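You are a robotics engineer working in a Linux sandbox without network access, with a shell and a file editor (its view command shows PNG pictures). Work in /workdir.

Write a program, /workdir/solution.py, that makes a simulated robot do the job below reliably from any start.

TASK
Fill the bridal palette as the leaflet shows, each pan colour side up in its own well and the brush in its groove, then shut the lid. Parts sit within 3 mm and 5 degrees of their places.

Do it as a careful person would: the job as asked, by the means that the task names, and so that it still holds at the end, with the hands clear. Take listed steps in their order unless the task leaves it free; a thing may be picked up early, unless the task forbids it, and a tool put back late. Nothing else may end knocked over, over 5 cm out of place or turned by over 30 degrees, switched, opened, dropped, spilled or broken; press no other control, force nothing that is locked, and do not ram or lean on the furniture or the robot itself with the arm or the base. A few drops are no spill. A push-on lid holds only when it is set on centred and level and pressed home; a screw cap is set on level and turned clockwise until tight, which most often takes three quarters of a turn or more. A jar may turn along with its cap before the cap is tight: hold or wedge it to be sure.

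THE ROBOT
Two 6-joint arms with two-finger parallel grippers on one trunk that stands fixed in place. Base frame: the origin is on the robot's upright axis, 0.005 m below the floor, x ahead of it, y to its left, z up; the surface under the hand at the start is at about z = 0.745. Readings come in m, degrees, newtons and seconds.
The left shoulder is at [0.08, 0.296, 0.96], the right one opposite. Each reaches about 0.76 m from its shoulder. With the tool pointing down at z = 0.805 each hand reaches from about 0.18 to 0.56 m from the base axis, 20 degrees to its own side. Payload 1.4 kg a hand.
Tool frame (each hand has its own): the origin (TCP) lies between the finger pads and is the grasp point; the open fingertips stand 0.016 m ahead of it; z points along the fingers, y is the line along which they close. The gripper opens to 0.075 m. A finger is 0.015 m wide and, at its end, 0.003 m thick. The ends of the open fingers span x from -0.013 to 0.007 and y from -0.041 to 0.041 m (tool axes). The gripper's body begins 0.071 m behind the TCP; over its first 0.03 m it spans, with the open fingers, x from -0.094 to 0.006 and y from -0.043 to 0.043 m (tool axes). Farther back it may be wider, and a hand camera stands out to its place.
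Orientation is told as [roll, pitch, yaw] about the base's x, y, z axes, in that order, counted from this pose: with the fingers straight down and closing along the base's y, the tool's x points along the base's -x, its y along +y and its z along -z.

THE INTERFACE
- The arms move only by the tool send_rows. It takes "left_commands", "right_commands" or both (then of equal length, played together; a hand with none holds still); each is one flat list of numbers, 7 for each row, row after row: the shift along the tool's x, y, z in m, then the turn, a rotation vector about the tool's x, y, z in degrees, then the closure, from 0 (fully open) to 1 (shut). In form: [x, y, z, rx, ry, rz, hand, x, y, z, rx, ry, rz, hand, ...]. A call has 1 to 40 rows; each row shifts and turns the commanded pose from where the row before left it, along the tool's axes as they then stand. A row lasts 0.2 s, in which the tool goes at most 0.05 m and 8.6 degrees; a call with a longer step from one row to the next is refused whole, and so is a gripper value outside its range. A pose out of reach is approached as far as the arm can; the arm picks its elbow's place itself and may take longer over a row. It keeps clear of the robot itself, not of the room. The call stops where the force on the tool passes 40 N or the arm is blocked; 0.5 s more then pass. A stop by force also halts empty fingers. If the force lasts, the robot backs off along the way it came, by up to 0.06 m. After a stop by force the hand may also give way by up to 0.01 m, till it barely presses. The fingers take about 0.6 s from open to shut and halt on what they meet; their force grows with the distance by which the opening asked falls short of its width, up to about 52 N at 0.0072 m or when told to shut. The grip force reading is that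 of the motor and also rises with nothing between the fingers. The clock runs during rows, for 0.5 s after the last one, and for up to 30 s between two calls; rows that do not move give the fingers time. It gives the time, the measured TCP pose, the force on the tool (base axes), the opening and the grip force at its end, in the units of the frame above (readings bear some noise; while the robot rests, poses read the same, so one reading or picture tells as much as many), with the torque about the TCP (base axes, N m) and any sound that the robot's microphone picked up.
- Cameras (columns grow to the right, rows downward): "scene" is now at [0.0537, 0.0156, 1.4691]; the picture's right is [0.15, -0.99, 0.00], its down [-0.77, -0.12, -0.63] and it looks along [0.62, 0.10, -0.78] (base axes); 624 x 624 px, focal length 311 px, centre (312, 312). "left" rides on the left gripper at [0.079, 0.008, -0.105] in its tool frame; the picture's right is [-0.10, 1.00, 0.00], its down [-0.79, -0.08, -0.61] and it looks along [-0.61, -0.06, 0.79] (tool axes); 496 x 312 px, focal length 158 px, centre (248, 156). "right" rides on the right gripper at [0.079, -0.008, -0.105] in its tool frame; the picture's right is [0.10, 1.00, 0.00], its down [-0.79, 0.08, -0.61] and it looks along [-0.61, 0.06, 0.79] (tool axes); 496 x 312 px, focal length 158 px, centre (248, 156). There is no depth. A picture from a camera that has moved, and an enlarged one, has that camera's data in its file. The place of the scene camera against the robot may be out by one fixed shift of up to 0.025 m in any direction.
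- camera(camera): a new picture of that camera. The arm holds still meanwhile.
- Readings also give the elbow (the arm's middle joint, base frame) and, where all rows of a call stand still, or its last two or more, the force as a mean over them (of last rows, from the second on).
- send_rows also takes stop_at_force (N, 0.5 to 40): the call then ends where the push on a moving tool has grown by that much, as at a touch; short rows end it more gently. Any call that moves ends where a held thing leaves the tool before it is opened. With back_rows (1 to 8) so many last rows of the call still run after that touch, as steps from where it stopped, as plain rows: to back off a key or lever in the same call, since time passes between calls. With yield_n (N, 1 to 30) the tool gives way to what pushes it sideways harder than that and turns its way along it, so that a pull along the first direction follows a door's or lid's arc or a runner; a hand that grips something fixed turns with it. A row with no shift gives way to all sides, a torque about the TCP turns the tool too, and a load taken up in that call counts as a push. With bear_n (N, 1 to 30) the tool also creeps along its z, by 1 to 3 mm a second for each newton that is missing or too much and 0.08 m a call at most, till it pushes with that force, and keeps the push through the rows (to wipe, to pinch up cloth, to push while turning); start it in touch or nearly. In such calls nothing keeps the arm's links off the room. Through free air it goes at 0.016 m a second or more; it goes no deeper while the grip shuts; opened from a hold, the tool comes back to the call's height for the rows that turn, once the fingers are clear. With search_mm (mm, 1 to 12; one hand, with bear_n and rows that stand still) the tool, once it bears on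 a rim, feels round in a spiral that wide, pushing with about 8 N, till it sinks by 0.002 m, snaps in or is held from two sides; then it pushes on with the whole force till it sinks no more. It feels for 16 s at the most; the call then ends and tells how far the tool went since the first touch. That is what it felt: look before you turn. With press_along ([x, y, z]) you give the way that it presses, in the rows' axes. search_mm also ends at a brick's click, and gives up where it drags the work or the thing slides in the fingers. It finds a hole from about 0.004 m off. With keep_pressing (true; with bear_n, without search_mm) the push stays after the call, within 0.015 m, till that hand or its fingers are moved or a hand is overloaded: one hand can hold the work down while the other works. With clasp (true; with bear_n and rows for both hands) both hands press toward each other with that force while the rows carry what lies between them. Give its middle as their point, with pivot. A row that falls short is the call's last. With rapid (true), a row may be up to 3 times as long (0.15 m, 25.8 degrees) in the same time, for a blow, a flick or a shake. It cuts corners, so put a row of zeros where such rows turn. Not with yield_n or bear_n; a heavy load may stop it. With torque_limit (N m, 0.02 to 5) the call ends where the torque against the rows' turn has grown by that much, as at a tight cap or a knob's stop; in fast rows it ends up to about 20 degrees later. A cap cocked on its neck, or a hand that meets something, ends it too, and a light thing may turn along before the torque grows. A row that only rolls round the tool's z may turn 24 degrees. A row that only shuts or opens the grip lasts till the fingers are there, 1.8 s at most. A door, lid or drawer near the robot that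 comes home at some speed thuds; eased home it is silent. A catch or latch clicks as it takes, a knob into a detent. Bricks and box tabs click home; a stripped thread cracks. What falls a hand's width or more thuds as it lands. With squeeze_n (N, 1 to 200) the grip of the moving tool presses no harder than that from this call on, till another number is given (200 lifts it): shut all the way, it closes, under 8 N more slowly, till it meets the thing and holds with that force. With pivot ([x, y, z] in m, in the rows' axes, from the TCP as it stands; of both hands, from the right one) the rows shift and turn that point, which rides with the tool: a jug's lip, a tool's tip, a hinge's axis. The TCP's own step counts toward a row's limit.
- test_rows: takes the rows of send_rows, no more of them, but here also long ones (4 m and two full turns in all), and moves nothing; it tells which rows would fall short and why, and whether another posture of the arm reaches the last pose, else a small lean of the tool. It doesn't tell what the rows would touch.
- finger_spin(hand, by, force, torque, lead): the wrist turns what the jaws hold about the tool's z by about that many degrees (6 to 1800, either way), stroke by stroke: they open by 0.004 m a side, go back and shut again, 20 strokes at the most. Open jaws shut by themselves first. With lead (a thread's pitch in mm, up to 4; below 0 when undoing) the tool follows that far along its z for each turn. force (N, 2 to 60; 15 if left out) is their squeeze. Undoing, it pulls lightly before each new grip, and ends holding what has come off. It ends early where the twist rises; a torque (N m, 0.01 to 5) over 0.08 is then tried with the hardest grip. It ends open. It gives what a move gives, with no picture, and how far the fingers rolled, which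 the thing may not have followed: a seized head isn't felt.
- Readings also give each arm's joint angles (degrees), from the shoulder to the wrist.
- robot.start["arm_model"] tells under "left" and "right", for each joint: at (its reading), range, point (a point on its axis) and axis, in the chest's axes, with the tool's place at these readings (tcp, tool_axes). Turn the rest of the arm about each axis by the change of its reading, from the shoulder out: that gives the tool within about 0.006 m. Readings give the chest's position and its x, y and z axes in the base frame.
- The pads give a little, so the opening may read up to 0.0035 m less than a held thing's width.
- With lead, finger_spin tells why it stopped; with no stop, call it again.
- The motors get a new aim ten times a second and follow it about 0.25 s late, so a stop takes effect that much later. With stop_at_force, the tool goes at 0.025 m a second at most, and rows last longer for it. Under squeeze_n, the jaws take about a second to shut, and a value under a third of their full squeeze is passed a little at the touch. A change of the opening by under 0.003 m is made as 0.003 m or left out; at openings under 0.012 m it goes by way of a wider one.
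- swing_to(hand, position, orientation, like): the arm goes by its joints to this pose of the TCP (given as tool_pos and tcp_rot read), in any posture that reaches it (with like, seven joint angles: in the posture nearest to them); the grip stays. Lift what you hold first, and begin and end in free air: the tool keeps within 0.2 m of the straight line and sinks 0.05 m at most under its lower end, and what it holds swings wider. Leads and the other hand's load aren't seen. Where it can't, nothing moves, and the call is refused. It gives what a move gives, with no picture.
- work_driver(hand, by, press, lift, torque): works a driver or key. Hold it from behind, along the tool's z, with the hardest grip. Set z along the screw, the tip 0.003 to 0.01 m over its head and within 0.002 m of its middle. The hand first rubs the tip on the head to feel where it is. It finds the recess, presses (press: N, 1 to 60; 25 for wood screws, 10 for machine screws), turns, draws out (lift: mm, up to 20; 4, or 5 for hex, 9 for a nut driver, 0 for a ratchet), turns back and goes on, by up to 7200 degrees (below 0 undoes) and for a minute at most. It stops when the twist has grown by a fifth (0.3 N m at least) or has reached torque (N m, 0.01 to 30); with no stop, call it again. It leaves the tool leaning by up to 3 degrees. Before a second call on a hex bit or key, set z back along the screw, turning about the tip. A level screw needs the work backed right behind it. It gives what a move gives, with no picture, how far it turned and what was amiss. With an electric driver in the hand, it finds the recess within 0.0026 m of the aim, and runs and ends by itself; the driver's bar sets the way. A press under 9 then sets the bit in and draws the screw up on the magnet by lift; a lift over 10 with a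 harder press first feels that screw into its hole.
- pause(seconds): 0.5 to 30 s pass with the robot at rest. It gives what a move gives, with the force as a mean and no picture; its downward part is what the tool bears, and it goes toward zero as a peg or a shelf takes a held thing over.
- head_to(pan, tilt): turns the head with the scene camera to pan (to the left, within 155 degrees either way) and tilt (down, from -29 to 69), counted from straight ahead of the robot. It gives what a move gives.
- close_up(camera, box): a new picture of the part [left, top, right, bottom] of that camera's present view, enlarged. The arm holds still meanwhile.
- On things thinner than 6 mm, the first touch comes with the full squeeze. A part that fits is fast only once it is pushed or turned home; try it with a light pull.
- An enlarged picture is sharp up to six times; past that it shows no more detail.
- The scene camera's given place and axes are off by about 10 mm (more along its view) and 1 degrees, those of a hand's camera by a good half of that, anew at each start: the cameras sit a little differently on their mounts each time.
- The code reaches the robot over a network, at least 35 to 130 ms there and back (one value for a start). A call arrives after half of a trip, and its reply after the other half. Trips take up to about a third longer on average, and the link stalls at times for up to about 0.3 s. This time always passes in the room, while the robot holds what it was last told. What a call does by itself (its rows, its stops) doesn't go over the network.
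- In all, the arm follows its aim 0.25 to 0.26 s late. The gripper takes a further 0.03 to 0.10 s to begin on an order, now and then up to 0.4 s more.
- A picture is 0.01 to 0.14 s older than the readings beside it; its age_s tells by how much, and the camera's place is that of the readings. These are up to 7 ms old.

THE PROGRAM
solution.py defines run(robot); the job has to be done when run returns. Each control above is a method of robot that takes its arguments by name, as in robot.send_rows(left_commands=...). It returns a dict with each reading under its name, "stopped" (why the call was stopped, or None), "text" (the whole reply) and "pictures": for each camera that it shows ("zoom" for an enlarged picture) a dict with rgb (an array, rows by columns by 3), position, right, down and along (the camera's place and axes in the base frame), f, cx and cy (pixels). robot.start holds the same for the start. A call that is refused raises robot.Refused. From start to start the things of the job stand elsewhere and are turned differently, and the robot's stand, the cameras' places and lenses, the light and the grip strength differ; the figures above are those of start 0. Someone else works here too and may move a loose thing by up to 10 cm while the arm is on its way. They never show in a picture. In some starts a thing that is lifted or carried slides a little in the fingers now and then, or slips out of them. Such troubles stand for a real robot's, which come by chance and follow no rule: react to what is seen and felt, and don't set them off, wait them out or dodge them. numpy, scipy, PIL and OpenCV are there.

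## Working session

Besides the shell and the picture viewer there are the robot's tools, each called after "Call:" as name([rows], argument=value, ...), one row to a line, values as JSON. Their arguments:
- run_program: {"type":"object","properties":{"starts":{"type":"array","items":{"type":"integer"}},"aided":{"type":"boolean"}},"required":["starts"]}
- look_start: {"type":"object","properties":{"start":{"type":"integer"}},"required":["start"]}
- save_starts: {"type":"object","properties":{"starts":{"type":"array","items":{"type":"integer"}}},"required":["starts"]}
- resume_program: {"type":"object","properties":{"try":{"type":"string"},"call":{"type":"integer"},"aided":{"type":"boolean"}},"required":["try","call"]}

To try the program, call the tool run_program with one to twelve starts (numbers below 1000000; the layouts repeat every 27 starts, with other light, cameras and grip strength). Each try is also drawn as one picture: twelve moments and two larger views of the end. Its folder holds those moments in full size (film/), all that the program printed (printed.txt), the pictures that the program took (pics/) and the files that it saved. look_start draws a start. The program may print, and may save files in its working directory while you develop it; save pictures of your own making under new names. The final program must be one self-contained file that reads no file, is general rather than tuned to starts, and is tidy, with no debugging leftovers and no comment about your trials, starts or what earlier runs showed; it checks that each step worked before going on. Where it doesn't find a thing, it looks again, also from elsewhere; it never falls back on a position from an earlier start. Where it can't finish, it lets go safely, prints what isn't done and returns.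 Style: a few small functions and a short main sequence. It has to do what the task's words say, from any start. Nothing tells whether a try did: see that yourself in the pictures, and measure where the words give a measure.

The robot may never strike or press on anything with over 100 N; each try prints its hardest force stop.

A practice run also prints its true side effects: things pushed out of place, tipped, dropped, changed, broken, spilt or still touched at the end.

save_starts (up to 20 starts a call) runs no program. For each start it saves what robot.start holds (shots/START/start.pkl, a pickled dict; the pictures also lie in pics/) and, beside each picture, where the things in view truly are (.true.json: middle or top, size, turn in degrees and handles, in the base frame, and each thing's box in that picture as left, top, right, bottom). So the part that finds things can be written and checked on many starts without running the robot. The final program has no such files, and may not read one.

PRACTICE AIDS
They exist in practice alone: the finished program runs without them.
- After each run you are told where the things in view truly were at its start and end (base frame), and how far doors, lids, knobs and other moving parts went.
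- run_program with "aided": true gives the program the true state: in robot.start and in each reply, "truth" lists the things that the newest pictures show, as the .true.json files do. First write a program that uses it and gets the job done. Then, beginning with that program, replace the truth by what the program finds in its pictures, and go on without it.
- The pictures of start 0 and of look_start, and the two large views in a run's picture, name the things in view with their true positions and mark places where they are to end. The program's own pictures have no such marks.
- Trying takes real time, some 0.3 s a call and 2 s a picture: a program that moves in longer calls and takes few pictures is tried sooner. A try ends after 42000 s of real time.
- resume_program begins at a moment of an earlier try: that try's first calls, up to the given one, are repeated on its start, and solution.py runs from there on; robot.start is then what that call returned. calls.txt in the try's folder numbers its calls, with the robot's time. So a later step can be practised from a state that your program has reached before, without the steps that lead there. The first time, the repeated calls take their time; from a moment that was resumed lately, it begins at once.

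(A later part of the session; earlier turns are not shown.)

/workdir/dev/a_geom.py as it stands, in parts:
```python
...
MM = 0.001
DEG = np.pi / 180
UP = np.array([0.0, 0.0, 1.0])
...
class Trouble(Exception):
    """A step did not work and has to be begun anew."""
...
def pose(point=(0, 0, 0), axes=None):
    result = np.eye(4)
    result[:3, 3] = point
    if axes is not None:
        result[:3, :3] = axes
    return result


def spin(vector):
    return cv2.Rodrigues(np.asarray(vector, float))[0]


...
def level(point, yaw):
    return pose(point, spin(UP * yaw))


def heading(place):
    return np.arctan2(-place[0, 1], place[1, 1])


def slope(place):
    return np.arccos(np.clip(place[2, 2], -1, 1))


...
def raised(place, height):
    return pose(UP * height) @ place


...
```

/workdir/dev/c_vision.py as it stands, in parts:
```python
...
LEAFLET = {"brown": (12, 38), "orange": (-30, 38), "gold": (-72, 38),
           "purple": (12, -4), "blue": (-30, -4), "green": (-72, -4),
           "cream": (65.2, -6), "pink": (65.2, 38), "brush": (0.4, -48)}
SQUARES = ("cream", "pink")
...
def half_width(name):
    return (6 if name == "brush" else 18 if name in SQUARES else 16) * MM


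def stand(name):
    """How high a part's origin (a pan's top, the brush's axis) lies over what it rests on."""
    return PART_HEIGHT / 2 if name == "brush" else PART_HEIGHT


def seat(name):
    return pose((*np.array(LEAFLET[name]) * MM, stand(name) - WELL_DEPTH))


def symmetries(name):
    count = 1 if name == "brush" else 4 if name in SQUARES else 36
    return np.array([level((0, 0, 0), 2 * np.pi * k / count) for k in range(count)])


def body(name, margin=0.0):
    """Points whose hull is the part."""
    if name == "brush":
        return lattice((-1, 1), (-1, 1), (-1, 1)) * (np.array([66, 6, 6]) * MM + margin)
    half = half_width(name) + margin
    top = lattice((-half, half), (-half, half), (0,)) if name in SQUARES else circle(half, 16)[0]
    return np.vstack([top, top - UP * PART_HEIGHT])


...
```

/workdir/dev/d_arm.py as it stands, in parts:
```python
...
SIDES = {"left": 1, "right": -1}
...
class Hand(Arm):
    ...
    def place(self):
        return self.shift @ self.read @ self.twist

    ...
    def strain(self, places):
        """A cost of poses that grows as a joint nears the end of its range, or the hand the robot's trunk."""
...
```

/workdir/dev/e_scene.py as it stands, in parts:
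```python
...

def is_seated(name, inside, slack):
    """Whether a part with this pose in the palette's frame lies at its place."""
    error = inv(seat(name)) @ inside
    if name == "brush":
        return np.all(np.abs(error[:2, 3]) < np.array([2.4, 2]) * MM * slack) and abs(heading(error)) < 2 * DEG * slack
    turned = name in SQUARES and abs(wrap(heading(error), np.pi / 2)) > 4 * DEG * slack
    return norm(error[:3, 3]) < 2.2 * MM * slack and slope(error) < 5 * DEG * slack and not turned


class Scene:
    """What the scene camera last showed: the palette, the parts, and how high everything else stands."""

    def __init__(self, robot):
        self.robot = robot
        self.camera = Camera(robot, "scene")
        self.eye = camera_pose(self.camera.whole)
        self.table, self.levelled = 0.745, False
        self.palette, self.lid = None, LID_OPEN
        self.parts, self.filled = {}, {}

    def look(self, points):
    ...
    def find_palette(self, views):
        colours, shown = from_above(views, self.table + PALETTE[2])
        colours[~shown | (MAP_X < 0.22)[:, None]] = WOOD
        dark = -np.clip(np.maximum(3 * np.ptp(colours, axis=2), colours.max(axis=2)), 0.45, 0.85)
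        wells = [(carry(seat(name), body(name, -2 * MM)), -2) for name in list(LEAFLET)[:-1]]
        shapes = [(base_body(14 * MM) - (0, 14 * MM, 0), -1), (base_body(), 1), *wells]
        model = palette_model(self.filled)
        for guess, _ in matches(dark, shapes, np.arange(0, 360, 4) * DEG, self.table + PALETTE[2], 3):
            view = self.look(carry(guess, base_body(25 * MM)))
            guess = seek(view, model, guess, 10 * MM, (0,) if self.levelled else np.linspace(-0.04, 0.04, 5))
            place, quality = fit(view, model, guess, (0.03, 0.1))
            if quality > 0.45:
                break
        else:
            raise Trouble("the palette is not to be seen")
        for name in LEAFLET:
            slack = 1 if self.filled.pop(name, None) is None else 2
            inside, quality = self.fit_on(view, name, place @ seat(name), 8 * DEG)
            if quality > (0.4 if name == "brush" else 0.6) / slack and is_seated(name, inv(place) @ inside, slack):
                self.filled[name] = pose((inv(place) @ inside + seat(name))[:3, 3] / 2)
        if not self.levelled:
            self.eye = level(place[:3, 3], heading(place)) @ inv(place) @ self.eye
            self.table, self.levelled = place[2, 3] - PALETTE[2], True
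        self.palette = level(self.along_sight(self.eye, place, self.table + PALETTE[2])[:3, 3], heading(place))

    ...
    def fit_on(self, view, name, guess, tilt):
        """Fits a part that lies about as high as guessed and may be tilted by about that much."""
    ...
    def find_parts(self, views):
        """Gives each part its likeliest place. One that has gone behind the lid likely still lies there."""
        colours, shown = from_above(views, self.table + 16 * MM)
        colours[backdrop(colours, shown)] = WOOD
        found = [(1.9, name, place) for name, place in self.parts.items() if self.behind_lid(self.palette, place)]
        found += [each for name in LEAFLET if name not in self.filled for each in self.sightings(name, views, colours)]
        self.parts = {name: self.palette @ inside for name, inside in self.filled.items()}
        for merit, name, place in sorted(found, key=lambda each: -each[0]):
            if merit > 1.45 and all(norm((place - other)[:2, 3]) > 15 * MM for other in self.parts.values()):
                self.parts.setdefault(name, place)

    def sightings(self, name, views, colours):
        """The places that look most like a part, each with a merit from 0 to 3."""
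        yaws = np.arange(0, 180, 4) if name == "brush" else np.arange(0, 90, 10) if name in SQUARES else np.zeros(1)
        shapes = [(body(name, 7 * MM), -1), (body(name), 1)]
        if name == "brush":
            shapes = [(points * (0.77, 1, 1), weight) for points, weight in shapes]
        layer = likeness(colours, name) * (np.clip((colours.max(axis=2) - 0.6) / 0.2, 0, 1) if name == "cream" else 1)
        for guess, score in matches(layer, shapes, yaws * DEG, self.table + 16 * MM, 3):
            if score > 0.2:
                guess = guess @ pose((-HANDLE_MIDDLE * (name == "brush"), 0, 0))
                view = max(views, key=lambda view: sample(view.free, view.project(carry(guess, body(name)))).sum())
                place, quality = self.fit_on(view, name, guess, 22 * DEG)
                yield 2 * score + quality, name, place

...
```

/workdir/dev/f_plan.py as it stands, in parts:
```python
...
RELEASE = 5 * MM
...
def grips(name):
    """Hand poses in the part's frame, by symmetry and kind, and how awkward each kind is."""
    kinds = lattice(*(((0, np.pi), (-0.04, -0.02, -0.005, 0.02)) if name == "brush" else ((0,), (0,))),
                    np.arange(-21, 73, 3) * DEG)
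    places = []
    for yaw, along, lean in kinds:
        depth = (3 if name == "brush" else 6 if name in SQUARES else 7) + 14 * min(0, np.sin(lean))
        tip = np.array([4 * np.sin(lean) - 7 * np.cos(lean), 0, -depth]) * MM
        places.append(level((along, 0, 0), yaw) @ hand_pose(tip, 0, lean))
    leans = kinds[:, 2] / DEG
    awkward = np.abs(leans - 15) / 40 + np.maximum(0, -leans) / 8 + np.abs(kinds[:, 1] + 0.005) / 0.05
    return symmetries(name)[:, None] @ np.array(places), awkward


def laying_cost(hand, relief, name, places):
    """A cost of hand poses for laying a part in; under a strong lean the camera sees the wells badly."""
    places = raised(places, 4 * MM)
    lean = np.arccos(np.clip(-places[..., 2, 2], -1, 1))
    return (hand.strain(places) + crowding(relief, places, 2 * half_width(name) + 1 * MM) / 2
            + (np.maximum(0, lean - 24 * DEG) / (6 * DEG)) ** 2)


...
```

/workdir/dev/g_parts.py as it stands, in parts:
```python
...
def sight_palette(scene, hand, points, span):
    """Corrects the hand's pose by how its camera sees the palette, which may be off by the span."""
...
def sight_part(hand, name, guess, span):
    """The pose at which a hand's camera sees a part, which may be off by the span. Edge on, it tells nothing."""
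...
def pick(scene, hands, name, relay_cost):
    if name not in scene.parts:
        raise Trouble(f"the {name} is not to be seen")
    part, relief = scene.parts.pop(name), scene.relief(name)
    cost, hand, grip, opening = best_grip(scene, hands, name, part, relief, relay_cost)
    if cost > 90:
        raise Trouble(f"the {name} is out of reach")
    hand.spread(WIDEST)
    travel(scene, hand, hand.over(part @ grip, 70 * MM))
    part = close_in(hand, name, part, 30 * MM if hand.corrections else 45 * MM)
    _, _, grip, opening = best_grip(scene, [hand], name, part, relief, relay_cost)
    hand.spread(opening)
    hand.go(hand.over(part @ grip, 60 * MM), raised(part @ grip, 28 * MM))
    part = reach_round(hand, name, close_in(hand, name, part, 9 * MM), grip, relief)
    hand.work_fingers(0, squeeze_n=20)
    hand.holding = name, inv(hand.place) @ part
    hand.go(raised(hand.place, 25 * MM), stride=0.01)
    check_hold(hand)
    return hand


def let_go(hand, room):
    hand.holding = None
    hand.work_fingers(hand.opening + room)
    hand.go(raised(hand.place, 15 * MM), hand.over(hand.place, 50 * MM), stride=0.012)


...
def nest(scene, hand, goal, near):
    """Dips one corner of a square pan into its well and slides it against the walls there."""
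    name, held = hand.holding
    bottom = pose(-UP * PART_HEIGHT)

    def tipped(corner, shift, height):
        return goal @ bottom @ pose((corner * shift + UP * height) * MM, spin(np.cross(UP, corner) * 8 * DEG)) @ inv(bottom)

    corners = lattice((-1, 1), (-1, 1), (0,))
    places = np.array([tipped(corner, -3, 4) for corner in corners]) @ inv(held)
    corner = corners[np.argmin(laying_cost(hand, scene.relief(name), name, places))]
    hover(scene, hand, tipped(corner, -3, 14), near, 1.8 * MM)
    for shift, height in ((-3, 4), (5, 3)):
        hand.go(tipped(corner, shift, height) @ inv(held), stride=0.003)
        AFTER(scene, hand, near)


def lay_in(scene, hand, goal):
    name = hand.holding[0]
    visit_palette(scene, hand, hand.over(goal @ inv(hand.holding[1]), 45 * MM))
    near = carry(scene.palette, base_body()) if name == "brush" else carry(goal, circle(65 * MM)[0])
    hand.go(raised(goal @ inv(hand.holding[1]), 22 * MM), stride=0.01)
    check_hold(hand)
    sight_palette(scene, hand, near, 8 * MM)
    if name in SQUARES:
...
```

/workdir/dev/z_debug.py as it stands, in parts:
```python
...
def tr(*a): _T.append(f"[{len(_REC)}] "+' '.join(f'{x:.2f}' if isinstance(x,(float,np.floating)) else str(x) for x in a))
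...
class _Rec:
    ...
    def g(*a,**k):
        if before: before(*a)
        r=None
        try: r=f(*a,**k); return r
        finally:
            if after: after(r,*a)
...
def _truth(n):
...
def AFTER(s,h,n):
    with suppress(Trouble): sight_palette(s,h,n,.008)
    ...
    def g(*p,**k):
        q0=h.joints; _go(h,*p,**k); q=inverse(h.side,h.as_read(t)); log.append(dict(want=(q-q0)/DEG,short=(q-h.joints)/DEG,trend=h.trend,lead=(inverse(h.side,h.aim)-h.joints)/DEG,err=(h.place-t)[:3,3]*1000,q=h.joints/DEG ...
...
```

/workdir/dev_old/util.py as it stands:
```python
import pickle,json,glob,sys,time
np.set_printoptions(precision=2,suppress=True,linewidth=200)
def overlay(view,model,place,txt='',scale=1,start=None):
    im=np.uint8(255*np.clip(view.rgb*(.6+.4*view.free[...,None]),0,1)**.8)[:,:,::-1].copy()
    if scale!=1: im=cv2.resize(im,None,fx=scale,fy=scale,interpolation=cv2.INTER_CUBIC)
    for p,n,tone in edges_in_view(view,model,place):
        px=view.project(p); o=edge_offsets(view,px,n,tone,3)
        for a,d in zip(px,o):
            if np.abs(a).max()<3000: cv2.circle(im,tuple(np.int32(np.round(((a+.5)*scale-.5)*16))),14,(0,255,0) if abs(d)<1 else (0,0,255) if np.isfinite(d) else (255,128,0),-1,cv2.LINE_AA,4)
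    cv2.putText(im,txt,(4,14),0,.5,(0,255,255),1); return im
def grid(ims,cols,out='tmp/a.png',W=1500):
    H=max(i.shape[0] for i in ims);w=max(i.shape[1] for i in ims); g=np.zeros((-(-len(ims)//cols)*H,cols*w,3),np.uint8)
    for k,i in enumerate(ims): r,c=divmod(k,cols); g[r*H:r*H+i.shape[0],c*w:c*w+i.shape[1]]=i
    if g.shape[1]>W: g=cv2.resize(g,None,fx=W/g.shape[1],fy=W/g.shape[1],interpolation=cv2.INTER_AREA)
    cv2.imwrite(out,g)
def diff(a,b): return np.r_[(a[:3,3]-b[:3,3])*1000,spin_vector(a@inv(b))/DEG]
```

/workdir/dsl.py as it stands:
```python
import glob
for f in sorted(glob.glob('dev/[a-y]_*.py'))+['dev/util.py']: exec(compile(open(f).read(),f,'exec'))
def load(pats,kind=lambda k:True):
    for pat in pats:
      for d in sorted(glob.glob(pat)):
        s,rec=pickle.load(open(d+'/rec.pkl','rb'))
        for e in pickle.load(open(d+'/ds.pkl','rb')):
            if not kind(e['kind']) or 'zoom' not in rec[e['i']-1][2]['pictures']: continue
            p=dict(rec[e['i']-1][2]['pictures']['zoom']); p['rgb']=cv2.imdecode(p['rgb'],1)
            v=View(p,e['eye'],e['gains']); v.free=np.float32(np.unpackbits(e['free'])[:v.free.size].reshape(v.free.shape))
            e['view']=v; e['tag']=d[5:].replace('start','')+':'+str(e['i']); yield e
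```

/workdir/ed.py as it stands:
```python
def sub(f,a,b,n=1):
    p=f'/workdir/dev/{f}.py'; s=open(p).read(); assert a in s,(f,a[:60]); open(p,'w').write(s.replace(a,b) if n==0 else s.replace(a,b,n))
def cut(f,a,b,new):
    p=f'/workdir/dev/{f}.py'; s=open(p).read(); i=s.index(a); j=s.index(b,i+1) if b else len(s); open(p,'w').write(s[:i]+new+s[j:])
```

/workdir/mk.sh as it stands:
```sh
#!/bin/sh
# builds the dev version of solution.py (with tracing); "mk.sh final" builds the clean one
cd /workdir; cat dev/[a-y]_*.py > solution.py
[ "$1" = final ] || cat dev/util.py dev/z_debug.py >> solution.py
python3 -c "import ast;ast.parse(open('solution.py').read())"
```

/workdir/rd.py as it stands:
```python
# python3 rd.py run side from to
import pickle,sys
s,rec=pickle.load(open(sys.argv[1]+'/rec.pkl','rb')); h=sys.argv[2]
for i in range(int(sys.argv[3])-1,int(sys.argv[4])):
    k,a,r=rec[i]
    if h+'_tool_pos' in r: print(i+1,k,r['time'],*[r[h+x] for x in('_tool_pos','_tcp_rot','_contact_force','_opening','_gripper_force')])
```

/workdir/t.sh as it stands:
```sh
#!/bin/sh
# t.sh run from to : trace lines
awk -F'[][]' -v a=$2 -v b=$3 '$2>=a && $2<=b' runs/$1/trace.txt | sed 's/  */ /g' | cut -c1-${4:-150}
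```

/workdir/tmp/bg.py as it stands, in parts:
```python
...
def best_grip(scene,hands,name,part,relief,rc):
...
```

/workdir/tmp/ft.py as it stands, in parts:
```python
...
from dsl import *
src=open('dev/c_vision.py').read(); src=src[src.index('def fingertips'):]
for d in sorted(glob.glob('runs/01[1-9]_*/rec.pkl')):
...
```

View /workdir/tmp/a.png

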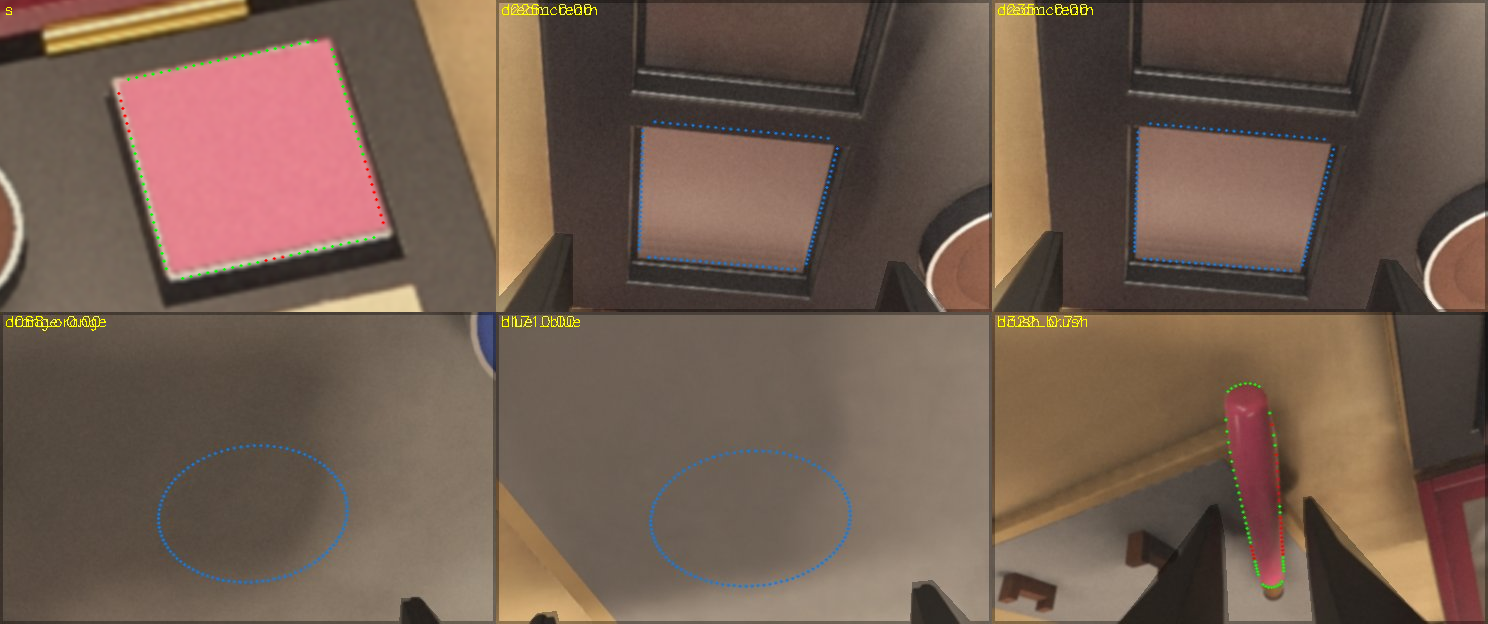

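```bash
cd /workdir && python3 rd.py runs/021_start7 left 321 326; python3 - <<'E'
from ed import *
cut('e_scene','def is_seated','class Scene','''def is_seated(name, inside, slack):
    """Whether a part with this pose in the palette's frame lies over its place."""
    error = inv(seat(name)) @ inside
    turn = min(abs(heading(error @ symmetry)) for symmetry in symmetries(name))
    return norm(error[:2, 3]) < 2.5 * MM * slack and turn < (2 if name == "brush" else 5.5) * DEG * slack


''')
sub('e_scene','''        self.parts, self.filled = {}, {}
''','''        self.parts, self.filled = {}, {}        # the poses of all parts, and of the seated ones in the palette's frame
        self.just_laid, self.visited = None, []
''')
cut('e_scene','        for name in LEAFLET:\n            slack','        if not self.levelled','''        for name in LEAFLET:
            slack = 1 if name == self.just_laid else 0 if self.filled.pop(name, None) is None else 2
            if slack:
                seen, quality = self.fit_on(view, name, place @ seat(name), 0)
                if quality > 0.4 / slack and is_seated(name, inv(place) @ seen, slack):
                    self.filled[name] = pose((inv(place) @ seen + seat(name))[:3, 3] / 2)
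        self.just_laid = None
''')
sub('e_scene','''        for merit, name, place in sorted(found, key=lambda each: -each[0]):
''','''        for merit, name, place in sorted(found, key=lambda each: self.visits(*each[1:]) - each[0]):
''')
sub('e_scene','''    def sightings(''','''    def visits(self, name, place):
        """How often a hand has gone for the part at that place before."""
        return sum(name == sought and norm((place - spot)[:2, 3]) < 10 * MM for sought, spot in self.visited)

    def sightings(''')
sub('g_parts','''    cost, hand, grip, opening = best_grip(scene, hands''','''    scene.visited.append((name, part))
    cost, hand, grip, opening = best_grip(scene, hands''')
sub('g_parts','''        AFTER(scene, hand, near)
    let_go(hand, RELEASE)
''','''        AFTER(scene, hand, near)
    let_go(hand, RELEASE)
    if name != "brush":
        sight_palette(scene, hand, near, 8 * MM)
        seen = sight_part(hand, name, raised(goal, 2 * MM), 7 * MM)
        tr('   flat', (seen - goal)[2, 3] / MM, slope(seen) / DEG, _truth(name))
        if (seen - goal)[2, 3] + half_width(name) * np.sin(slope(seen)) > 3.3 * MM:
            raise Trouble(f"the {name} lies on the rim of its well")
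    scene.just_laid = name
''')
cut('c_vision','def symmetries','def body','''def symmetries(name):
    if name == "brush":
        return np.array([pose(axes=spin([roll * DEG, 0, 0])) for roll in (0, -8, 8, -16, 16, -24, 24)])
    return np.array([level((0, 0, 0), yaw * DEG) for yaw in range(0, 360, 90 if name in SQUARES else 10)])


''')
sub('f_plan','''    return symmetries(name)[:, None] @ np.array(places), awkward
''','''    holds = symmetries(name)[:, None] @ np.array(places)
    return holds, awkward + 5 * np.abs(holds[..., 2, 1])
''')
sub('f_plan','''and how awkward each kind is.''','''and how awkward each is.''')
sub('f_plan','''/ (6 * DEG)) ** 2)''','''/ (6 * DEG)) ** 2 + 3 * np.abs(places[..., 2, 1]))''')
E
./mk.sh; cat > tmp/reach.py <<'E'
exec(open('dsl.py').read())
# least strain+awkward of a grip for each part in each layout (truth)
names='gold orange brown green blue purple pink cream brush'.split()
class H(Hand):
    def __init__(s,side): s.side=side; s.shift=pose(); s.twist=pose()
hs=[H(s) for s in SIDES]; G={n:grips(n) for n in names}
for k in range(27):
    t=json.load(open(glob.glob(f'shots/{k}/pics/*scene*.true.json')[0])); t=t if isinstance(t,list) else t.get('things',t)
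    for x in t:
        n={'eyeshadow pan':'gold','blusher pan':'pink','highlighter pan':'cream','eyeshadow brush':'brush'}.get(x['name'])
        if n:
            P=level(np.array(x['centre'])+UP*(stand(n)-.006),x['yaw']*DEG); c=np.array([h.strain(P@G[n][0])+G[n][1] for h in hs]); i=np.unravel_index(c.argmin(),c.shape); g=G[n][0][i[1:]]
            if c.min()>1.5: print(k,n,x['centre'],x['yaw'],f'{c.min():.1f} lean {180-slope(g)/DEG:.0f} bank {np.arcsin(g[2,1])/DEG:.0f}')
E
python3 tmp/reach.py
```

```text
321 send_rows 434.1 [0.4559, -0.1287, 0.761] [-0.1, -28.6, -20.5] [4.0, -4.6, 5.4] 0.0297 0.1
323 send_rows 435.1 [0.4602, -0.1321, 0.7688] [-0.6, -29.5, -20.2] [-3.6, 4.5, -0.3] 0.0301 0.0
324 send_rows 437.5 [0.462, -0.1345, 0.7736] [-0.9, -30.2, -20.0] [-1.4, 2.1, 0.5] 0.0 0.1
325 send_rows 439.3 [0.4614, -0.1318, 0.7932] [-0.5, -29.5, -20.2] [0.4, 1.0, -3.0] 0.0 0.1
326 send_rows 444.5 [0.2552, 0.4787, 0.9342] [-0.3, 0.5, -0.2] [-3.1, -3.1, -1.6] 0.0 0.0
```

```bash
cd /workdir && python3 - <<'E'
import pickle,numpy as np
np.set_printoptions(precision=1,suppress=True,linewidth=200)
for L in pickle.load(open('runs/021_start7/se.pkl','rb')):
    for e in L:
        if 308<e['i']<323: print(e['i'],'err',e['err'],'short',e['short'],'lead',e['lead'],'q',e['q'])
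s,rec=pickle.load(open('runs/021_start7/rec.pkl','rb'))
for i in(319,320,322,323): print(i+1,rec[i][2]['left_joint angles'],rec[i][2]['left_contact_force'],rec[i][1].get('left_commands')[-14:])
E
python3 tmp/reach.py | head -3; python3 - <<'E'
import pickle,numpy as np,glob
# motion during closing, all runs
o=[]
for d in sorted(glob.glob('/workdir/runs/02*')):
    s,rec=pickle.load(open(d+'/rec.pkl','rb'))
    for i,(k,a,r) in enumerate(rec):
        if a.get('squeeze_n')==20:
            h='left' if 'left_commands' in a else 'right'; j=max(j for j in range(i-1) if rec[j][0]=='send_rows')
            o.append((round(np.linalg.norm(np.array(r[h+'_tool_pos'])-rec[j][2][h+'_tool_pos'])*1000,1),d[-11:],i+1))
o.sort(); print(len(o),o[len(o)//2],o[-6:])
E
```

```text
311 err [-0.6 -1.7  2.7] short [ 0.1  0.7 -0.8  0.6 -0.2  0.2] lead [ 0.4  1.9 -1.7  1.3  0.4 -0.4] q [-48.9  68.2  47.8  37.6 -13.2 -25.6]
312 err [1.2 0.5 2.2] short [-0.1  0.5 -0.5  0.4 -0.1 -0.2] lead [ 0.3  1.7 -1.   0.6 -0.7  0.4] q [-48.7  68.3  47.5  37.8 -13.3 -25.2]
313 err [-0.9 -1.4 -0.5] short [ 0.1  0.  -0.2  0.3 -0.   0. ] lead [-0.2  1.2 -0.5 -0.9 -0.6 -0.5] q [-49.   68.8  47.1  37.9 -13.5 -25.4]
315 err [ 0.5 -0.8  2.3] short [-0.   0.2  0.1 -0.1 -0.1  0.3] lead [-0.4  1.4 -0.7  0.5  0.5 -0.3] q [-49.1  70.3  45.7  38.5 -13.1 -25.8]
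316 err [ 0.8 -0.2  1.9] short [-0.   0.2 -0.1  0.1  0.1  0.2] lead [-0.4  1.4  0.9 -0.9 -0.6  0.7] q [-49.1  70.3  45.9  38.3 -13.2 -25.7]
317 err [ 0.5 -0.9  1.6] short [-0.   0.2 -0.1  0.2 -0.1 -0.1] lead [-0.4  1.3  1.2 -1.   0.2  0.4] q [-49.1  70.3  45.9  38.2 -13.1 -25.4]
319 err [ 1.2 -0.1  2.2] short [-0.1  0.3 -0.2  0.2  0.1 -0. ] lead [-0.4  1.5 -1.1  0.8  0.1 -0.2] q [-49.1  70.3  45.9  38.2 -13.2 -25.4]
320 err [ 0.7 -0.7  2.1] short [-0.   0.2  0.1 -0.   0.   0.3] lead [-0.4  1.4  1.  -0.8  0.6 -0.3] q [-49.2  70.4  45.6  38.5 -13.1 -25.7]
321 err [ 1.  -0.7  2. ] short [-0.   0.2 -0.   0.1  0.1  0.2] lead [-0.4  1.3  1.3 -1.1  0.4  0.7] q [-49.2  70.4  45.7  38.3 -13.2 -25.6]
320 [49.1, 70.4, 0.0, 45.6, 38.4, 103.1, 25.7] [2.4, -2.4, 3.7] [0.001, 0.0002, 0.0008, -0.02, 0.08, 0.02, 0.6, 0.0, -0.0, 0.0, 0.0, -0.0, -0.0, 0.6]
321 [49.2, 70.4, 0.0, 45.7, 38.3, 103.1, 25.6] [4.0, -4.6, 5.4] [0.0002, 0.0001, 0.0002, -0.02, 0.01, 0.02, 0.6, -0.0, 0.0, -0.0, -0.0, -0.0, 0.0, 0.6]
323 [49.1, 70.4, 0.0, 44.2, 38.8, 103.2, 25.6] [-3.6, 4.5, -0.3] [-0.0178, 0.0006, -0.0142, 0.16, -1.76, -1.46, 0.6]
324 [49.1, 70.1, 0.0, 43.8, 38.7, 103.3, 25.6] [-1.4, 2.1, 0.5] [-0.0, 0.0, -0.0, -0.0, 0.0, 0.0, 1.0, -0.0, 0.0, -0.0, -0.0, 0.0, 0.0, 1.0]
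97 (np.float64(1.0), '021_start10', 252) [(np.float64(2.1), '020_start11', 337), (np.float64(3.6), '/021_start7', 246), (np.float64(4.2), '/021_start4', 196), (np.float64(4.5), '/020_start8', 141), (np.float64(4.7), '/021_start7', 350), (np.float64(15.2), '/021_start7', 324)]
```

```bash
cd /workdir && python3 - <<'E'
import pickle,numpy as np,glob
np.set_printoptions(precision=1,suppress=True,linewidth=200)
o=[]
for d in sorted(glob.glob('/workdir/runs/02*')+glob.glob('/workdir/runs/019*')):
    s,rec=pickle.load(open(d+'/rec.pkl','rb'))
    for i,(k,a,r) in enumerate(rec):
        if a.get('squeeze_n')==20:
            h='left' if 'left_commands' in a else 'right'; j=max(j for j in range(i-1) if rec[j][0]=='send_rows'); J=lambda r:np.array(r[h+'_joint angles'])[[1,3,4]]
            o.append((round(np.linalg.norm(rec[i-1][1][h+'_commands'][:3])*1000,1),round(np.linalg.norm(np.array(r[h+'_tool_pos'])-rec[j][2][h+'_tool_pos'])*1000,1),d[-11:],i+1,J(rec[j][2]),J(r)-J(rec[j][2]),rec[j][2][h+'_contact_force'],r[h+'_contact_force']))
o.sort(key=lambda x:-x[0]); [print(*x) for x in o[:6]]; print(); o.sort(key=lambda x:-x[1]); [print(*x) for x in o[1:7]]
s,rec=pickle.load(open('runs/021_start7/rec.pkl','rb')); print([k for k in rec[320][2] if k not in rec[310][2]],rec[320][2]['text'][:100])
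E
```

```text
23.8 1.6 021_start13 303 [71.4 39.7 38.8] [-0.1  0.   0.2] [0.2, -1.6, 1.4] [2.7, 2.8, 1.1]
22.8 15.2 /021_start7 324 [70.4 45.7 38.3] [-0.3 -1.9  0.4] [4.0, -4.6, 5.4] [-1.4, 2.1, 0.5]
22.4 4.2 /021_start4 196 [45.6 86.6 26.3] [-0.2  0.  -0.4] [0.5, 0.5, 1.9] [0.2, 1.0, -0.1]
22.2 1.4 /019_start2 130 [70.6 47.5 22.1] [ 0.1 -0.2  0.1] [0.4, 0.8, 1.7] [0.3, 0.4, 0.1]
21.3 1.2 /019_start5 273 [69.7 51.5 10.4] [-0.1  0.4 -0.2] [1.9, 0.7, 2.2] [3.6, 0.5, 0.2]
20.5 1.2 /020_start8 361 [48.5 79.9 44.5] [-0.1  0.   0. ] [1.3, 1.7, 6.4] [-0.9, -0.8, 0.9]

10.4 4.7 /021_start7 350 [70.6 44.3 44.4] [-0.3  0.3 -0.7] [-6.0, 5.4, 1.0] [1.9, -3.0, 1.0]
11.5 4.5 /020_start8 141 [68.1 45.7 41.4] [-0.1 -0.8  0.4] [-9.3, -3.2, 0.4] [3.8, 0.7, 0.6]
22.4 4.2 /021_start4 196 [45.6 86.6 26.3] [-0.2  0.  -0.4] [0.5, 0.5, 1.9] [0.2, 1.0, -0.1]
10.0 3.6 /021_start7 246 [67.7 49.6 37.2] [ 0.1  0.6 -0.5] [8.3, 1.1, -1.7] [-4.7, 0.0, 0.0]
10.2 2.6 /019_start6 400 [70.9 41.8 39.6] [ 0.1  0.4 -0.3] [4.4, -1.8, -1.6] [1.6, -0.2, 0.3]
17.4 2.4 /019_start2 375 [59.9 61.9 45.6] [ 0.  -0.4  0.2] [-0.1, 2.0, 4.8] [-1.0, 2.9, 0.5]
[] time: 434.1
left_tool_pos: [0.4559, -0.1287, 0.761]
left_tcp_rot: [-0.1, -28.6, -20.5]
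left_contact_
```

```bash
cd /workdir && sed -i 's/c.min()>1.5/c.min()>.9/' tmp/reach.py; python3 tmp/reach.py
```

```text
1 cream [0.624, -0.071, 0.746] -121.0 0.9 lean 42 bank 0
5 cream [0.674, -0.089, 0.754] -57.0 1.0 lean 48 bank 0
13 brush [0.606, -0.335, 0.757] 83.0 1.4 lean 17 bank -8
22 cream [0.677, -0.471, 0.755] 61.0 0.9 lean 45 bank 0
26 cream [0.659, -0.188, 0.75] 136.0 0.9 lean 42 bank 0
```

Call:
run_program(starts=[13,14,15,16,17,18], aided=true)

```text
start 13: the program ran to its end; ended at 552 s after 402 calls; force stops 0; side effects: none; picture: runs/022_start13/film.png
truly, at the start (base frame, m): bridal palette middle [0.476, -0.097, 0.751], turned -100.0 degrees; eyeshadow pan middle [0.408, -0.261, 0.757], turned 98.0 degrees; eyeshadow pan middle [0.551, 0.13, 0.757], turned -93.0 degrees; eyeshadow pan middle [0.528, -0.414, 0.757], turned 64.0 degrees; eyeshadow pan middle [0.62, 0.15, 0.757], turned 165.0 degrees; eyeshadow pan middle [0.566, 0.182, 0.757], turned -139.0 degrees; eyeshadow pan middle [0.531, 0.05, 0.757], turned 26.0 degrees; blusher pan middle [0.452, 0.158, 0.757], turned -132.0 degrees; highlighter pan middle [0.452, -0.399, 0.757], turned 31.0 degrees; eyeshadow brush middle [0.606, -0.335, 0.757], turned 83.0 degrees; brush board middle [0.484, -0.331, 0.754], turned -96.0 degrees; palette lid middle [0.599, -0.119, 0.801], turned to 135.0 degrees (shut 0.0, open 135.0); pan board middle [0.535, 0.128, 0.747], turned -95.0 degrees; palette leaflet middle [0.767, -0.138, 0.876], turned -95.0 degrees
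truly, at the end (base frame, m): bridal palette middle [0.377, -0.081, 0.751], turned -90.0 degrees; eyeshadow pan middle [0.416, -0.051, 0.759], turned -75.0 degrees; eyeshadow pan middle [0.373, -0.093, 0.759], turned 65.0 degrees; blusher pan middle [0.416, -0.146, 0.759], turned -180.0 degrees; eyeshadow brush middle [0.329, -0.082, 0.759], turned -90.0 degrees; brush board middle [0.484, -0.331, 0.754], turned -96.0 degrees; palette lid middle [0.376, -0.081, 0.769], turned to -0.0 degrees (shut 0.0, open 135.0)
truly, parts that move: palette lid turns from 0 (shut) to 135 (open) degrees: 135 at the start, -0 to 135 on the way, -0 at the end
The palette is filled and its lid is shut.

start 14: the program ran to its end; ended at 585 s after 421 calls; force stops 0; side effects: none; picture: runs/022_start14/film.png
truly, at the start (base frame, m): bridal palette middle [0.474, -0.1, 0.743], turned -78.0 degrees; eyeshadow pan middle [0.632, -0.386, 0.749], turned 97.0 degrees; eyeshadow pan middle [0.403, 0.183, 0.749], turned 57.0 degrees; eyeshadow pan middle [0.567, -0.267, 0.749], turned 74.0 degrees; eyeshadow pan middle [0.471, 0.19, 0.749], turned 74.0 degrees; eyeshadow pan middle [0.568, 0.104, 0.749], turned -67.0 degrees; eyeshadow pan middle [0.394, 0.111, 0.749], turned -25.0 degrees; blusher pan middle [0.485, 0.105, 0.749], turned 157.0 degrees; highlighter pan middle [0.482, -0.385, 0.749], turned 55.0 degrees; eyeshadow brush middle [0.531, -0.321, 0.749], turned 7.0 degrees; pan board middle [0.485, 0.161, 0.739], turned -87.0 degrees; brush board middle [0.524, -0.324, 0.746], turned -86.0 degrees; palette lid middle [0.596, -0.075, 0.794], turned to 135.0 degrees (shut 0.0, open 135.0)
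truly, at the end (base frame, m): bridal palette middle [0.382, -0.052, 0.743], turned -90.0 degrees; eyeshadow pan middle [0.421, 0.02, 0.751], turned 156.0 degrees; eyeshadow pan middle [0.42, -0.023, 0.751], turned 39.0 degrees; eyeshadow pan middle [0.421, -0.064, 0.751], turned 94.0 degrees; eyeshadow pan middle [0.379, 0.02, 0.751], turned 55.0 degrees; eyeshadow pan middle [0.378, -0.022, 0.751], turned -63.0 degrees; eyeshadow pan middle [0.379, -0.064, 0.751], turned -33.0 degrees; blusher pan middle [0.42, -0.117, 0.751], turned 180.0 degrees; highlighter pan middle [0.377, -0.117, 0.751], turned 90.0 degrees; eyeshadow brush middle [0.335, -0.053, 0.752], turned -90.0 degrees; brush board middle [0.524, -0.324, 0.746], turned -86.0 degrees; pan board middle [0.485, 0.161, 0.739], turned -87.0 degrees
truly, parts that move: palette lid turns from 0 (shut) to 135 (open) degrees: 135 at the start, -0 to 135 on the way, -0 at the end
The palette is filled and its lid is shut.

start 15: the program ran to its end; ended at 592 s after 424 calls; force stops 0; side effects: none; picture: runs/022_start15/film.png
truly, at the start (base frame, m): bridal palette middle [0.487, -0.141, 0.752], turned -100.0 degrees; eyeshadow pan middle [0.505, -0.435, 0.758], turned -149.0 degrees; eyeshadow pan middle [0.489, 0.117, 0.758], turned 148.0 degrees; eyeshadow pan middle [0.588, -0.435, 0.758], turned -40.0 degrees; eyeshadow pan middle [0.549, 0.049, 0.758], turned 6.0 degrees; eyeshadow pan middle [0.608, 0.134, 0.758], turned -93.0 degrees; eyeshadow pan middle [0.552, 0.14, 0.758], turned 167.0 degrees; blusher pan middle [0.609, 0.012, 0.758], turned 73.0 degrees; highlighter pan middle [0.583, -0.314, 0.758], turned 59.0 degrees; eyeshadow brush middle [0.42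, -0.46, 0.757], turned -135.0 degrees; brush board middle [0.491, -0.369, 0.755], turned -97.0 degrees; pan board middle [0.531, 0.093, 0.748], turned -93.0 degrees; palette lid middle [0.61, -0.162, 0.802], turned to 135.0 degrees (shut 0.0, open 135.0)
truly, at the end (base frame, m): bridal palette middle [0.366, -0.114, 0.752], turned -90.0 degrees; eyeshadow pan middle [0.403, -0.042, 0.76], turned -78.0 degrees; eyeshadow pan middle [0.403, -0.084, 0.76], turned 116.0 degrees; eyeshadow pan middle [0.404, -0.126, 0.76], turned 0.0 degrees; eyeshadow pan middle [0.361, -0.042, 0.76], turned -9.0 degrees; eyeshadow pan middle [0.361, -0.085, 0.76], turned -122.0 degrees; eyeshadow pan middle [0.362, -0.126, 0.76], turned 125.0 degrees; blusher pan middle [0.405, -0.179, 0.76], turned 0.0 degrees; highlighter pan middle [0.36, -0.18, 0.76], turned 91.0 degrees; eyeshadow brush middle [0.318, -0.114, 0.76], turned -89.0 degrees; brush board middle [0.491, -0.369, 0.755], turned -97.0 degrees; palette lid middle [0.364, -0.114, 0.77], turned to -0.0 degrees (shut 0.0, open 135.0)
truly, parts that move: palette lid turns from 0 (shut) to 135 (open) degrees: 135 at the start, -0 to 135 on the way, -0 at the end
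The palette is filled and its lid is shut.

start 16: the program ran to its end; ended at 665 s after 454 calls; force stops 0; side effects: none; picture: runs/022_start16/film.png
truly, at the start (base frame, m): bridal palette middle [0.516, -0.091, 0.741], turned -92.0 degrees; eyeshadow pan middle [0.411, -0.289, 0.746], turned -175.0 degrees; eyeshadow pan middle [0.521, 0.128, 0.747], turned -176.0 degrees; eyeshadow pan middle [0.499, -0.264, 0.747], turned -55.0 degrees; eyeshadow pan middle [0.464, 0.151, 0.747], turned 64.0 degrees; eyeshadow pan middle [0.578, 0.194, 0.747], turned -109.0 degrees; eyeshadow pan middle [0.52, 0.182, 0.747], turned -174.0 degrees; blusher pan middle [0.576, 0.062, 0.747], turned 39.0 degrees; highlighter pan middle [0.654, -0.291, 0.747], turned -66.0 degrees; eyeshadow brush middle [0.501, -0.408, 0.747], turned 61.0 degrees; pan board middle [0.532, 0.127, 0.737], turned -88.0 degrees; brush board middle [0.543, -0.324, 0.744], turned -85.0 degrees; palette lid middle [0.64, -0.095, 0.791], turned to 135.0 degrees (shut 0.0, open 135.0)
truly, at the end (base frame, m): bridal palette middle [0.368, -0.088, 0.741], turned -92.0 degrees; eyeshadow pan middle [0.408, -0.018, 0.749], turned -106.0 degrees; eyeshadow pan middle [0.407, -0.06, 0.749], turned -170.0 degrees; eyeshadow pan middle [0.406, -0.101, 0.749], turned -39.0 degrees; eyeshadow pan middle [0.367, -0.016, 0.749], turned 36.0 degrees; eyeshadow pan middle [0.365, -0.058, 0.749], turned -145.0 degrees; eyeshadow pan middle [0.364, -0.1, 0.749], turned 143.0 degrees; blusher pan middle [0.404, -0.155, 0.749], turned 88.0 degrees; highlighter pan middle [0.36, -0.153, 0.749], turned -92.0 degrees; eyeshadow brush middle [0.32, -0.087, 0.749], turned -91.0 degrees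; brush board middle [0.544, -0.324, 0.744], turned -85.0 degrees; palette lid middle [0.367, -0.088, 0.759], turned to -0.0 degrees (shut 0.0, open 135.0)
truly, parts that move: palette lid turns from 0 (shut) to 135 (open) degrees: 135 at the start, -0 to 135 on the way, -0 at the end
The palette is filled and its lid is shut.

start 17: the program ran to its end; ended at 1082 s after 833 calls; force stops 0; side effects: none; picture: runs/022_start17/film.png
truly, at the start (base frame, m): bridal palette middle [0.492, -0.164, 0.756], turned -93.0 degrees; eyeshadow pan middle [0.635, -0.335, 0.762], turned -69.0 degrees; eyeshadow pan middle [0.449, 0.117, 0.762], turned -91.0 degrees; eyeshadow pan middle [0.502, -0.406, 0.762], turned -55.0 degrees; eyeshadow pan middle [0.51, 0.062, 0.762], turned -26.0 degrees; eyeshadow pan middle [0.542, 0.137, 0.762], turned -78.0 degrees; eyeshadow pan middle [0.485, 0.0, 0.762], turned 148.0 degrees; blusher pan middle [0.582, 0.059, 0.762], turned -81.0 degrees; highlighter pan middle [0.501, -0.321, 0.762], turned 88.0 degrees; eyeshadow brush middle [0.411, -0.389, 0.762], turned 20.0 degrees; brush board middle [0.512, -0.379, 0.758], turned -91.0 degrees; palette lid middle [0.616, -0.17, 0.806], turned to 135.0 degrees (shut 0.0, open 135.0); pan board middle [0.518, 0.071, 0.752], turned -91.0 degrees
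truly, at the end (base frame, m): bridal palette middle [0.362, -0.125, 0.756], turned -90.0 degrees; eyeshadow pan middle [0.4, -0.096, 0.764], turned -126.0 degrees; eyeshadow pan middle [0.358, -0.053, 0.764], turned -47.0 degrees; eyeshadow pan middle [0.358, -0.095, 0.764], turned -110.0 degrees; eyeshadow pan middle [0.358, -0.137, 0.764], turned 167.0 degrees; blusher pan middle [0.399, -0.191, 0.764], turned 0.0 degrees; highlighter pan middle [0.355, -0.19, 0.764], turned 90.0 degrees; brush board middle [0.512, -0.379, 0.758], turned -91.0 degrees; palette lid middle [0.361, -0.125, 0.774], turned to -0.0 degrees (shut 0.0, open 135.0)
truly, parts that move: palette lid turns from 0 (shut) to 135 (open) degrees: 135 at the start, -0 to 135 on the way, -0 at the end
Not done: the lid is not shut. Last trouble: the palette is not to be seen.

start 18: the program ran to its end; ended at 604 s after 428 calls; force stops 0; side effects: none; picture: runs/022_start18/film.png
truly, at the start (base frame, m): bridal palette middle [0.514, 0.031, 0.751], turned -96.0 degrees; eyeshadow pan middle [0.636, -0.285, 0.755], turned -101.0 degrees; eyeshadow pan middle [0.418, 0.311, 0.757], turned -175.0 degrees; eyeshadow pan middle [0.495, -0.284, 0.757], turned 74.0 degrees; eyeshadow pan middle [0.506, 0.258, 0.757], turned 131.0 degrees; eyeshadow pan middle [0.536, 0.319, 0.757], turned 29.0 degrees; eyeshadow pan middle [0.449, 0.246, 0.757], turned 42.0 degrees; blusher pan middle [0.572, 0.216, 0.757], turned 112.0 degrees; highlighter pan middle [0.547, -0.277, 0.757], turned -1.0 degrees; eyeshadow brush middle [0.568, -0.186, 0.756], turned 1.0 degrees; brush board middle [0.53, -0.19, 0.753], turned -87.0 degrees; pan board middle [0.512, 0.257, 0.747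], turned -84.0 degrees
truly, at the end (base frame, m): bridal palette middle [0.377, 0.024, 0.751], turned -89.0 degrees; eyeshadow pan middle [0.413, 0.096, 0.759], turned -41.0 degrees; eyeshadow pan middle [0.414, 0.055, 0.759], turned 144.0 degrees; eyeshadow pan middle [0.371, 0.095, 0.759], turned 103.0 degrees; eyeshadow pan middle [0.373, 0.011, 0.759], turned 27.0 degrees; highlighter pan middle [0.373, -0.042, 0.759], turned 1.0 degrees; eyeshadow brush middle [0.329, 0.022, 0.758], turned -88.0 degrees; pan board middle [0.512, 0.257, 0.747], turned -84.0 degrees; brush board middle [0.53, -0.19, 0.753], turned -87.0 degrees
truly, parts that move: palette lid turns from 0 (shut) to 135 (open) degrees: 135 at the start, -0 to 135 on the way, -0 at the end
The palette is filled and its lid is shut.
```

```bash
cd /workdir; python3 sm.py runs/022_* | cut -c1-170
```

```text
== runs/022_start13
[13] DRAW to [0.37, -0.08] -90.00 R4 -> 0  [0.372, -0.081, 0.778] -90.16 
[368] LID L20 R11 lid score 0.84  click lid score 0.88  | plain: 37 32 35 36 34 43 36 47 35
== runs/022_start14
[9] DRAW to [0.37, -0.052] -90.00 R4 -> 0  [0.377, -0.052, 0.76] -89.39 
[319] brush R15 DOWN R15 -> 8  
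[387] LID L20 R11 lid score 0.80  click lid score 0.82  | plain: 33 35 35 34 45 35 38 35 36
== runs/022_start15
[9] DRAW to [0.37, -0.122] -90.00 R4 -> 0  [0.371, -0.121, 0.756] -90.09 
[29] DRAW to [0.37, -0.127] -90.00 R0 -> 0  [0.373, -0.124, 0.756] -89.61 
[390] LID L20 R11 lid score 0.93  click lid score 0.85  | plain: 40 39 38 36 40 39 42 35 32
== runs/022_start16
[9] DRAW to [0.37, -0.071] -90.36 R16 -> 0  [0.374, -0.076, 0.774] -90.93 
[94] gold R11 !![114] the gold is not where it was -> 2  TRUE orange [-0.3 -0. 0. ] 0
[269] cream R28 DOWN R27 -> 6  
[421] LID L20 R11 lid score 0.83  click lid score 0.79  | plain: 33 32 43 34 38 35 42 36 48
== runs/022_start17
[9] DRAW to [0.37, -0.14] -92.02 R8 -> 0  [0.372, -0.14, 0.794] -92.01 
[292] pink L35 DOWN L36 -> 7  
[320] pink R15 R15 !![355] the pink lies on the rim of its well -> 7  TRUE pink [4.1 3.2 6. ] 0
[360] pink R26 R15 !![393] the pink lies on the rim of its well -> 7  TRUE pink [6.1 0.3 3. ] 12
 elsewhere -> 7  TRUE pink [6.1 0.3 3. ] 12
[411] pink R30 R30 !![452] the pink lies on the rim of its well -> 7  TRUE pink [-1.9 0.1 3. ] 11
[457] pink R21 !![480] the pink is not in the fingers -> 7  TRUE pink [-0.9 0.1 0. ] 0
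[485] brush R15 DOWN R13 -> 7  
[588] LID L20 R11 lid score 0.82  lid score 0.80  lid score 0.81  lid score 0.80  lid score 0.80  !![673] the lid's catch does not take elsewhere !![693] the palette is n
== runs/022_start18
[9] DRAW to [0.37, 0.007] -90.00 L16 -> 0  [0.374, 0.012, 0.776] -89.57 
[99] gold R38 R31 -> 3  TRUE gold [0.7 0.3 0. ] 0
[335] brush R18 DOWN R14 -> 8  
[395] LID R20 L12 lid score 0.89  click lid score 0.88  | plain: 36 34 33 34 35 38 36 35
```

```bash
cd /workdir && ./t.sh 022_start17 588 640 150 | grep -v 'pal q' | cut -c1-150; python3 - <<'E'
import pickle
s,rec=pickle.load(open('/workdir/runs/022_start17/rec.pkl','rb'))
print([(i+1,k,r['text'][-80:]) for i,(k,a,r) in enumerate(rec) if 'heard' in r['text'] or 'click' in r['text']])
E
grep -h -B2 -A1 'NOTE click' runs/02*/trace.txt | grep ' lid \[' | sed 's/.*0), //' | cut -c1-110 | awk '{print $1,$(NF-3),$(NF-2),$(NF-1),$NF}' | tr '\n' ';'
```

```text
[588] survey pal [0.367, -0.128, 0.794] -90.83 missing [] filled 9 [('brush', [-0.3, -0.3], 0)] TRUE pink [ 0.8 -1. 0. ] 0
[588] LID
[588] travel left [0.343, -0.057, 0.854] yaw -46 lean 20 strain 0.01
[596] travel right [0.433, -0.164, 0.948] yaw 20 lean 11 strain 0.14
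[601] lid [([0.362, -0.125, 0.756], -90.0, 0), 55.5] [-85. -40. -1.] [ 33. 15. 105.] 13.50 0.50 
[610] NOTE lid score 0.82 [ 0.52 -2.24 0. 0. 0. -0. ]
[615] lid [([0.362, -0.125, 0.756], -90.0, 0), 2.0] [ 1. -53. 23.] [ 1. -53. 23.] 8.50 8.50 
[617] lid [([0.362, -0.125, 0.756], -90.0, 0), 0.5] [ 1. -54. 20.] [ 1. -54. 20.] 13.40 13.40 
[619] lid [([0.362, -0.125, 0.756], -90.0, 0), ([0.361, -0.125, 0.774], None, None)] [ 2. -55. 17.] [ 2. -55. 17.] 23.10 23.10 
[621] lid [([0.362, -0.125, 0.756], -90.0, 0), ([0.361, -0.125, 0.774], None, None)] [ 4. -59. 13.] [ 4. -59. 13.] 30.00 30.00 
[625] NOTE lid score 0.80 [ 0. 0. 0. 0. 0. -0.]
[631] lid [([0.362, -0.125, 0.756], -90.0, 0), ([0.361, -0.125, 0.774], None, None)] [ 1. -51. 19.] [ 1. -51. 19.] 10.90 10.90 
[633] lid [([0.362, -0.125, 0.756], -90.0, 0), ([0.361, -0.125, 0.774], None, None)] [ 1. -51. 18.] [ 1. -51. 18.] 19.40 19.40 
[635] lid [([0.362, -0.125, 0.756], -90.0, 0), ([0.361, -0.125, 0.774], None, None)] [ 3. -54. 16.] [ 3. -54. 16.] 25.90 25.90 
[637] lid [([0.362, -0.125, 0.756], -90.0, 0), ([0.361, -0.125, 0.774], None, None)] [ 4. -56. 13.] [ 4. -56. 13.] 29.40 29.40 
[]
2.0] -51. 23.] 10.10 10.10;([0.392, 18.] 16.60 16.60 click;1.6] -53. 22.] 9.00 9.00;([0.38, 18.] 16.10 16.10 click;2.0] -53. 23.] 8.40 8.40;1.2] -54. 21.] 16.60 16.60;([0.376, 17.] 22.80 22.80 click;57.8] 20. 105.] 12.90 1.00;([0.392, 18.] 7.40 7.40 click;2.1] -52. 24.] 10.40 10.40;1.7] -53. 23.] 17.50 17.50;([0.371, 18.] 23.90 23.90 click;58.7] 23. 106.] 14.10 1.00;([0.388, 19.] 8.20 8.20 click;1.1] -52. 17.] 7.80 7.80;([0.376, 14.] 16.20 16.20 click;1.8] -52. 18.] 10.00 10.00;([0.381, 13.] 14.20 14.20 click;2.0] -52. 20.] 9.50 9.50;([0.364, 16.] 15.80 15.80 click;1.7] -53. 21.] 8.80 8.80;([0.367, 17.] 15.40 15.40 click;1.0] -52. 21.]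 8.30 8.30;([0.375, 17.] 15.70 15.70 click;
```

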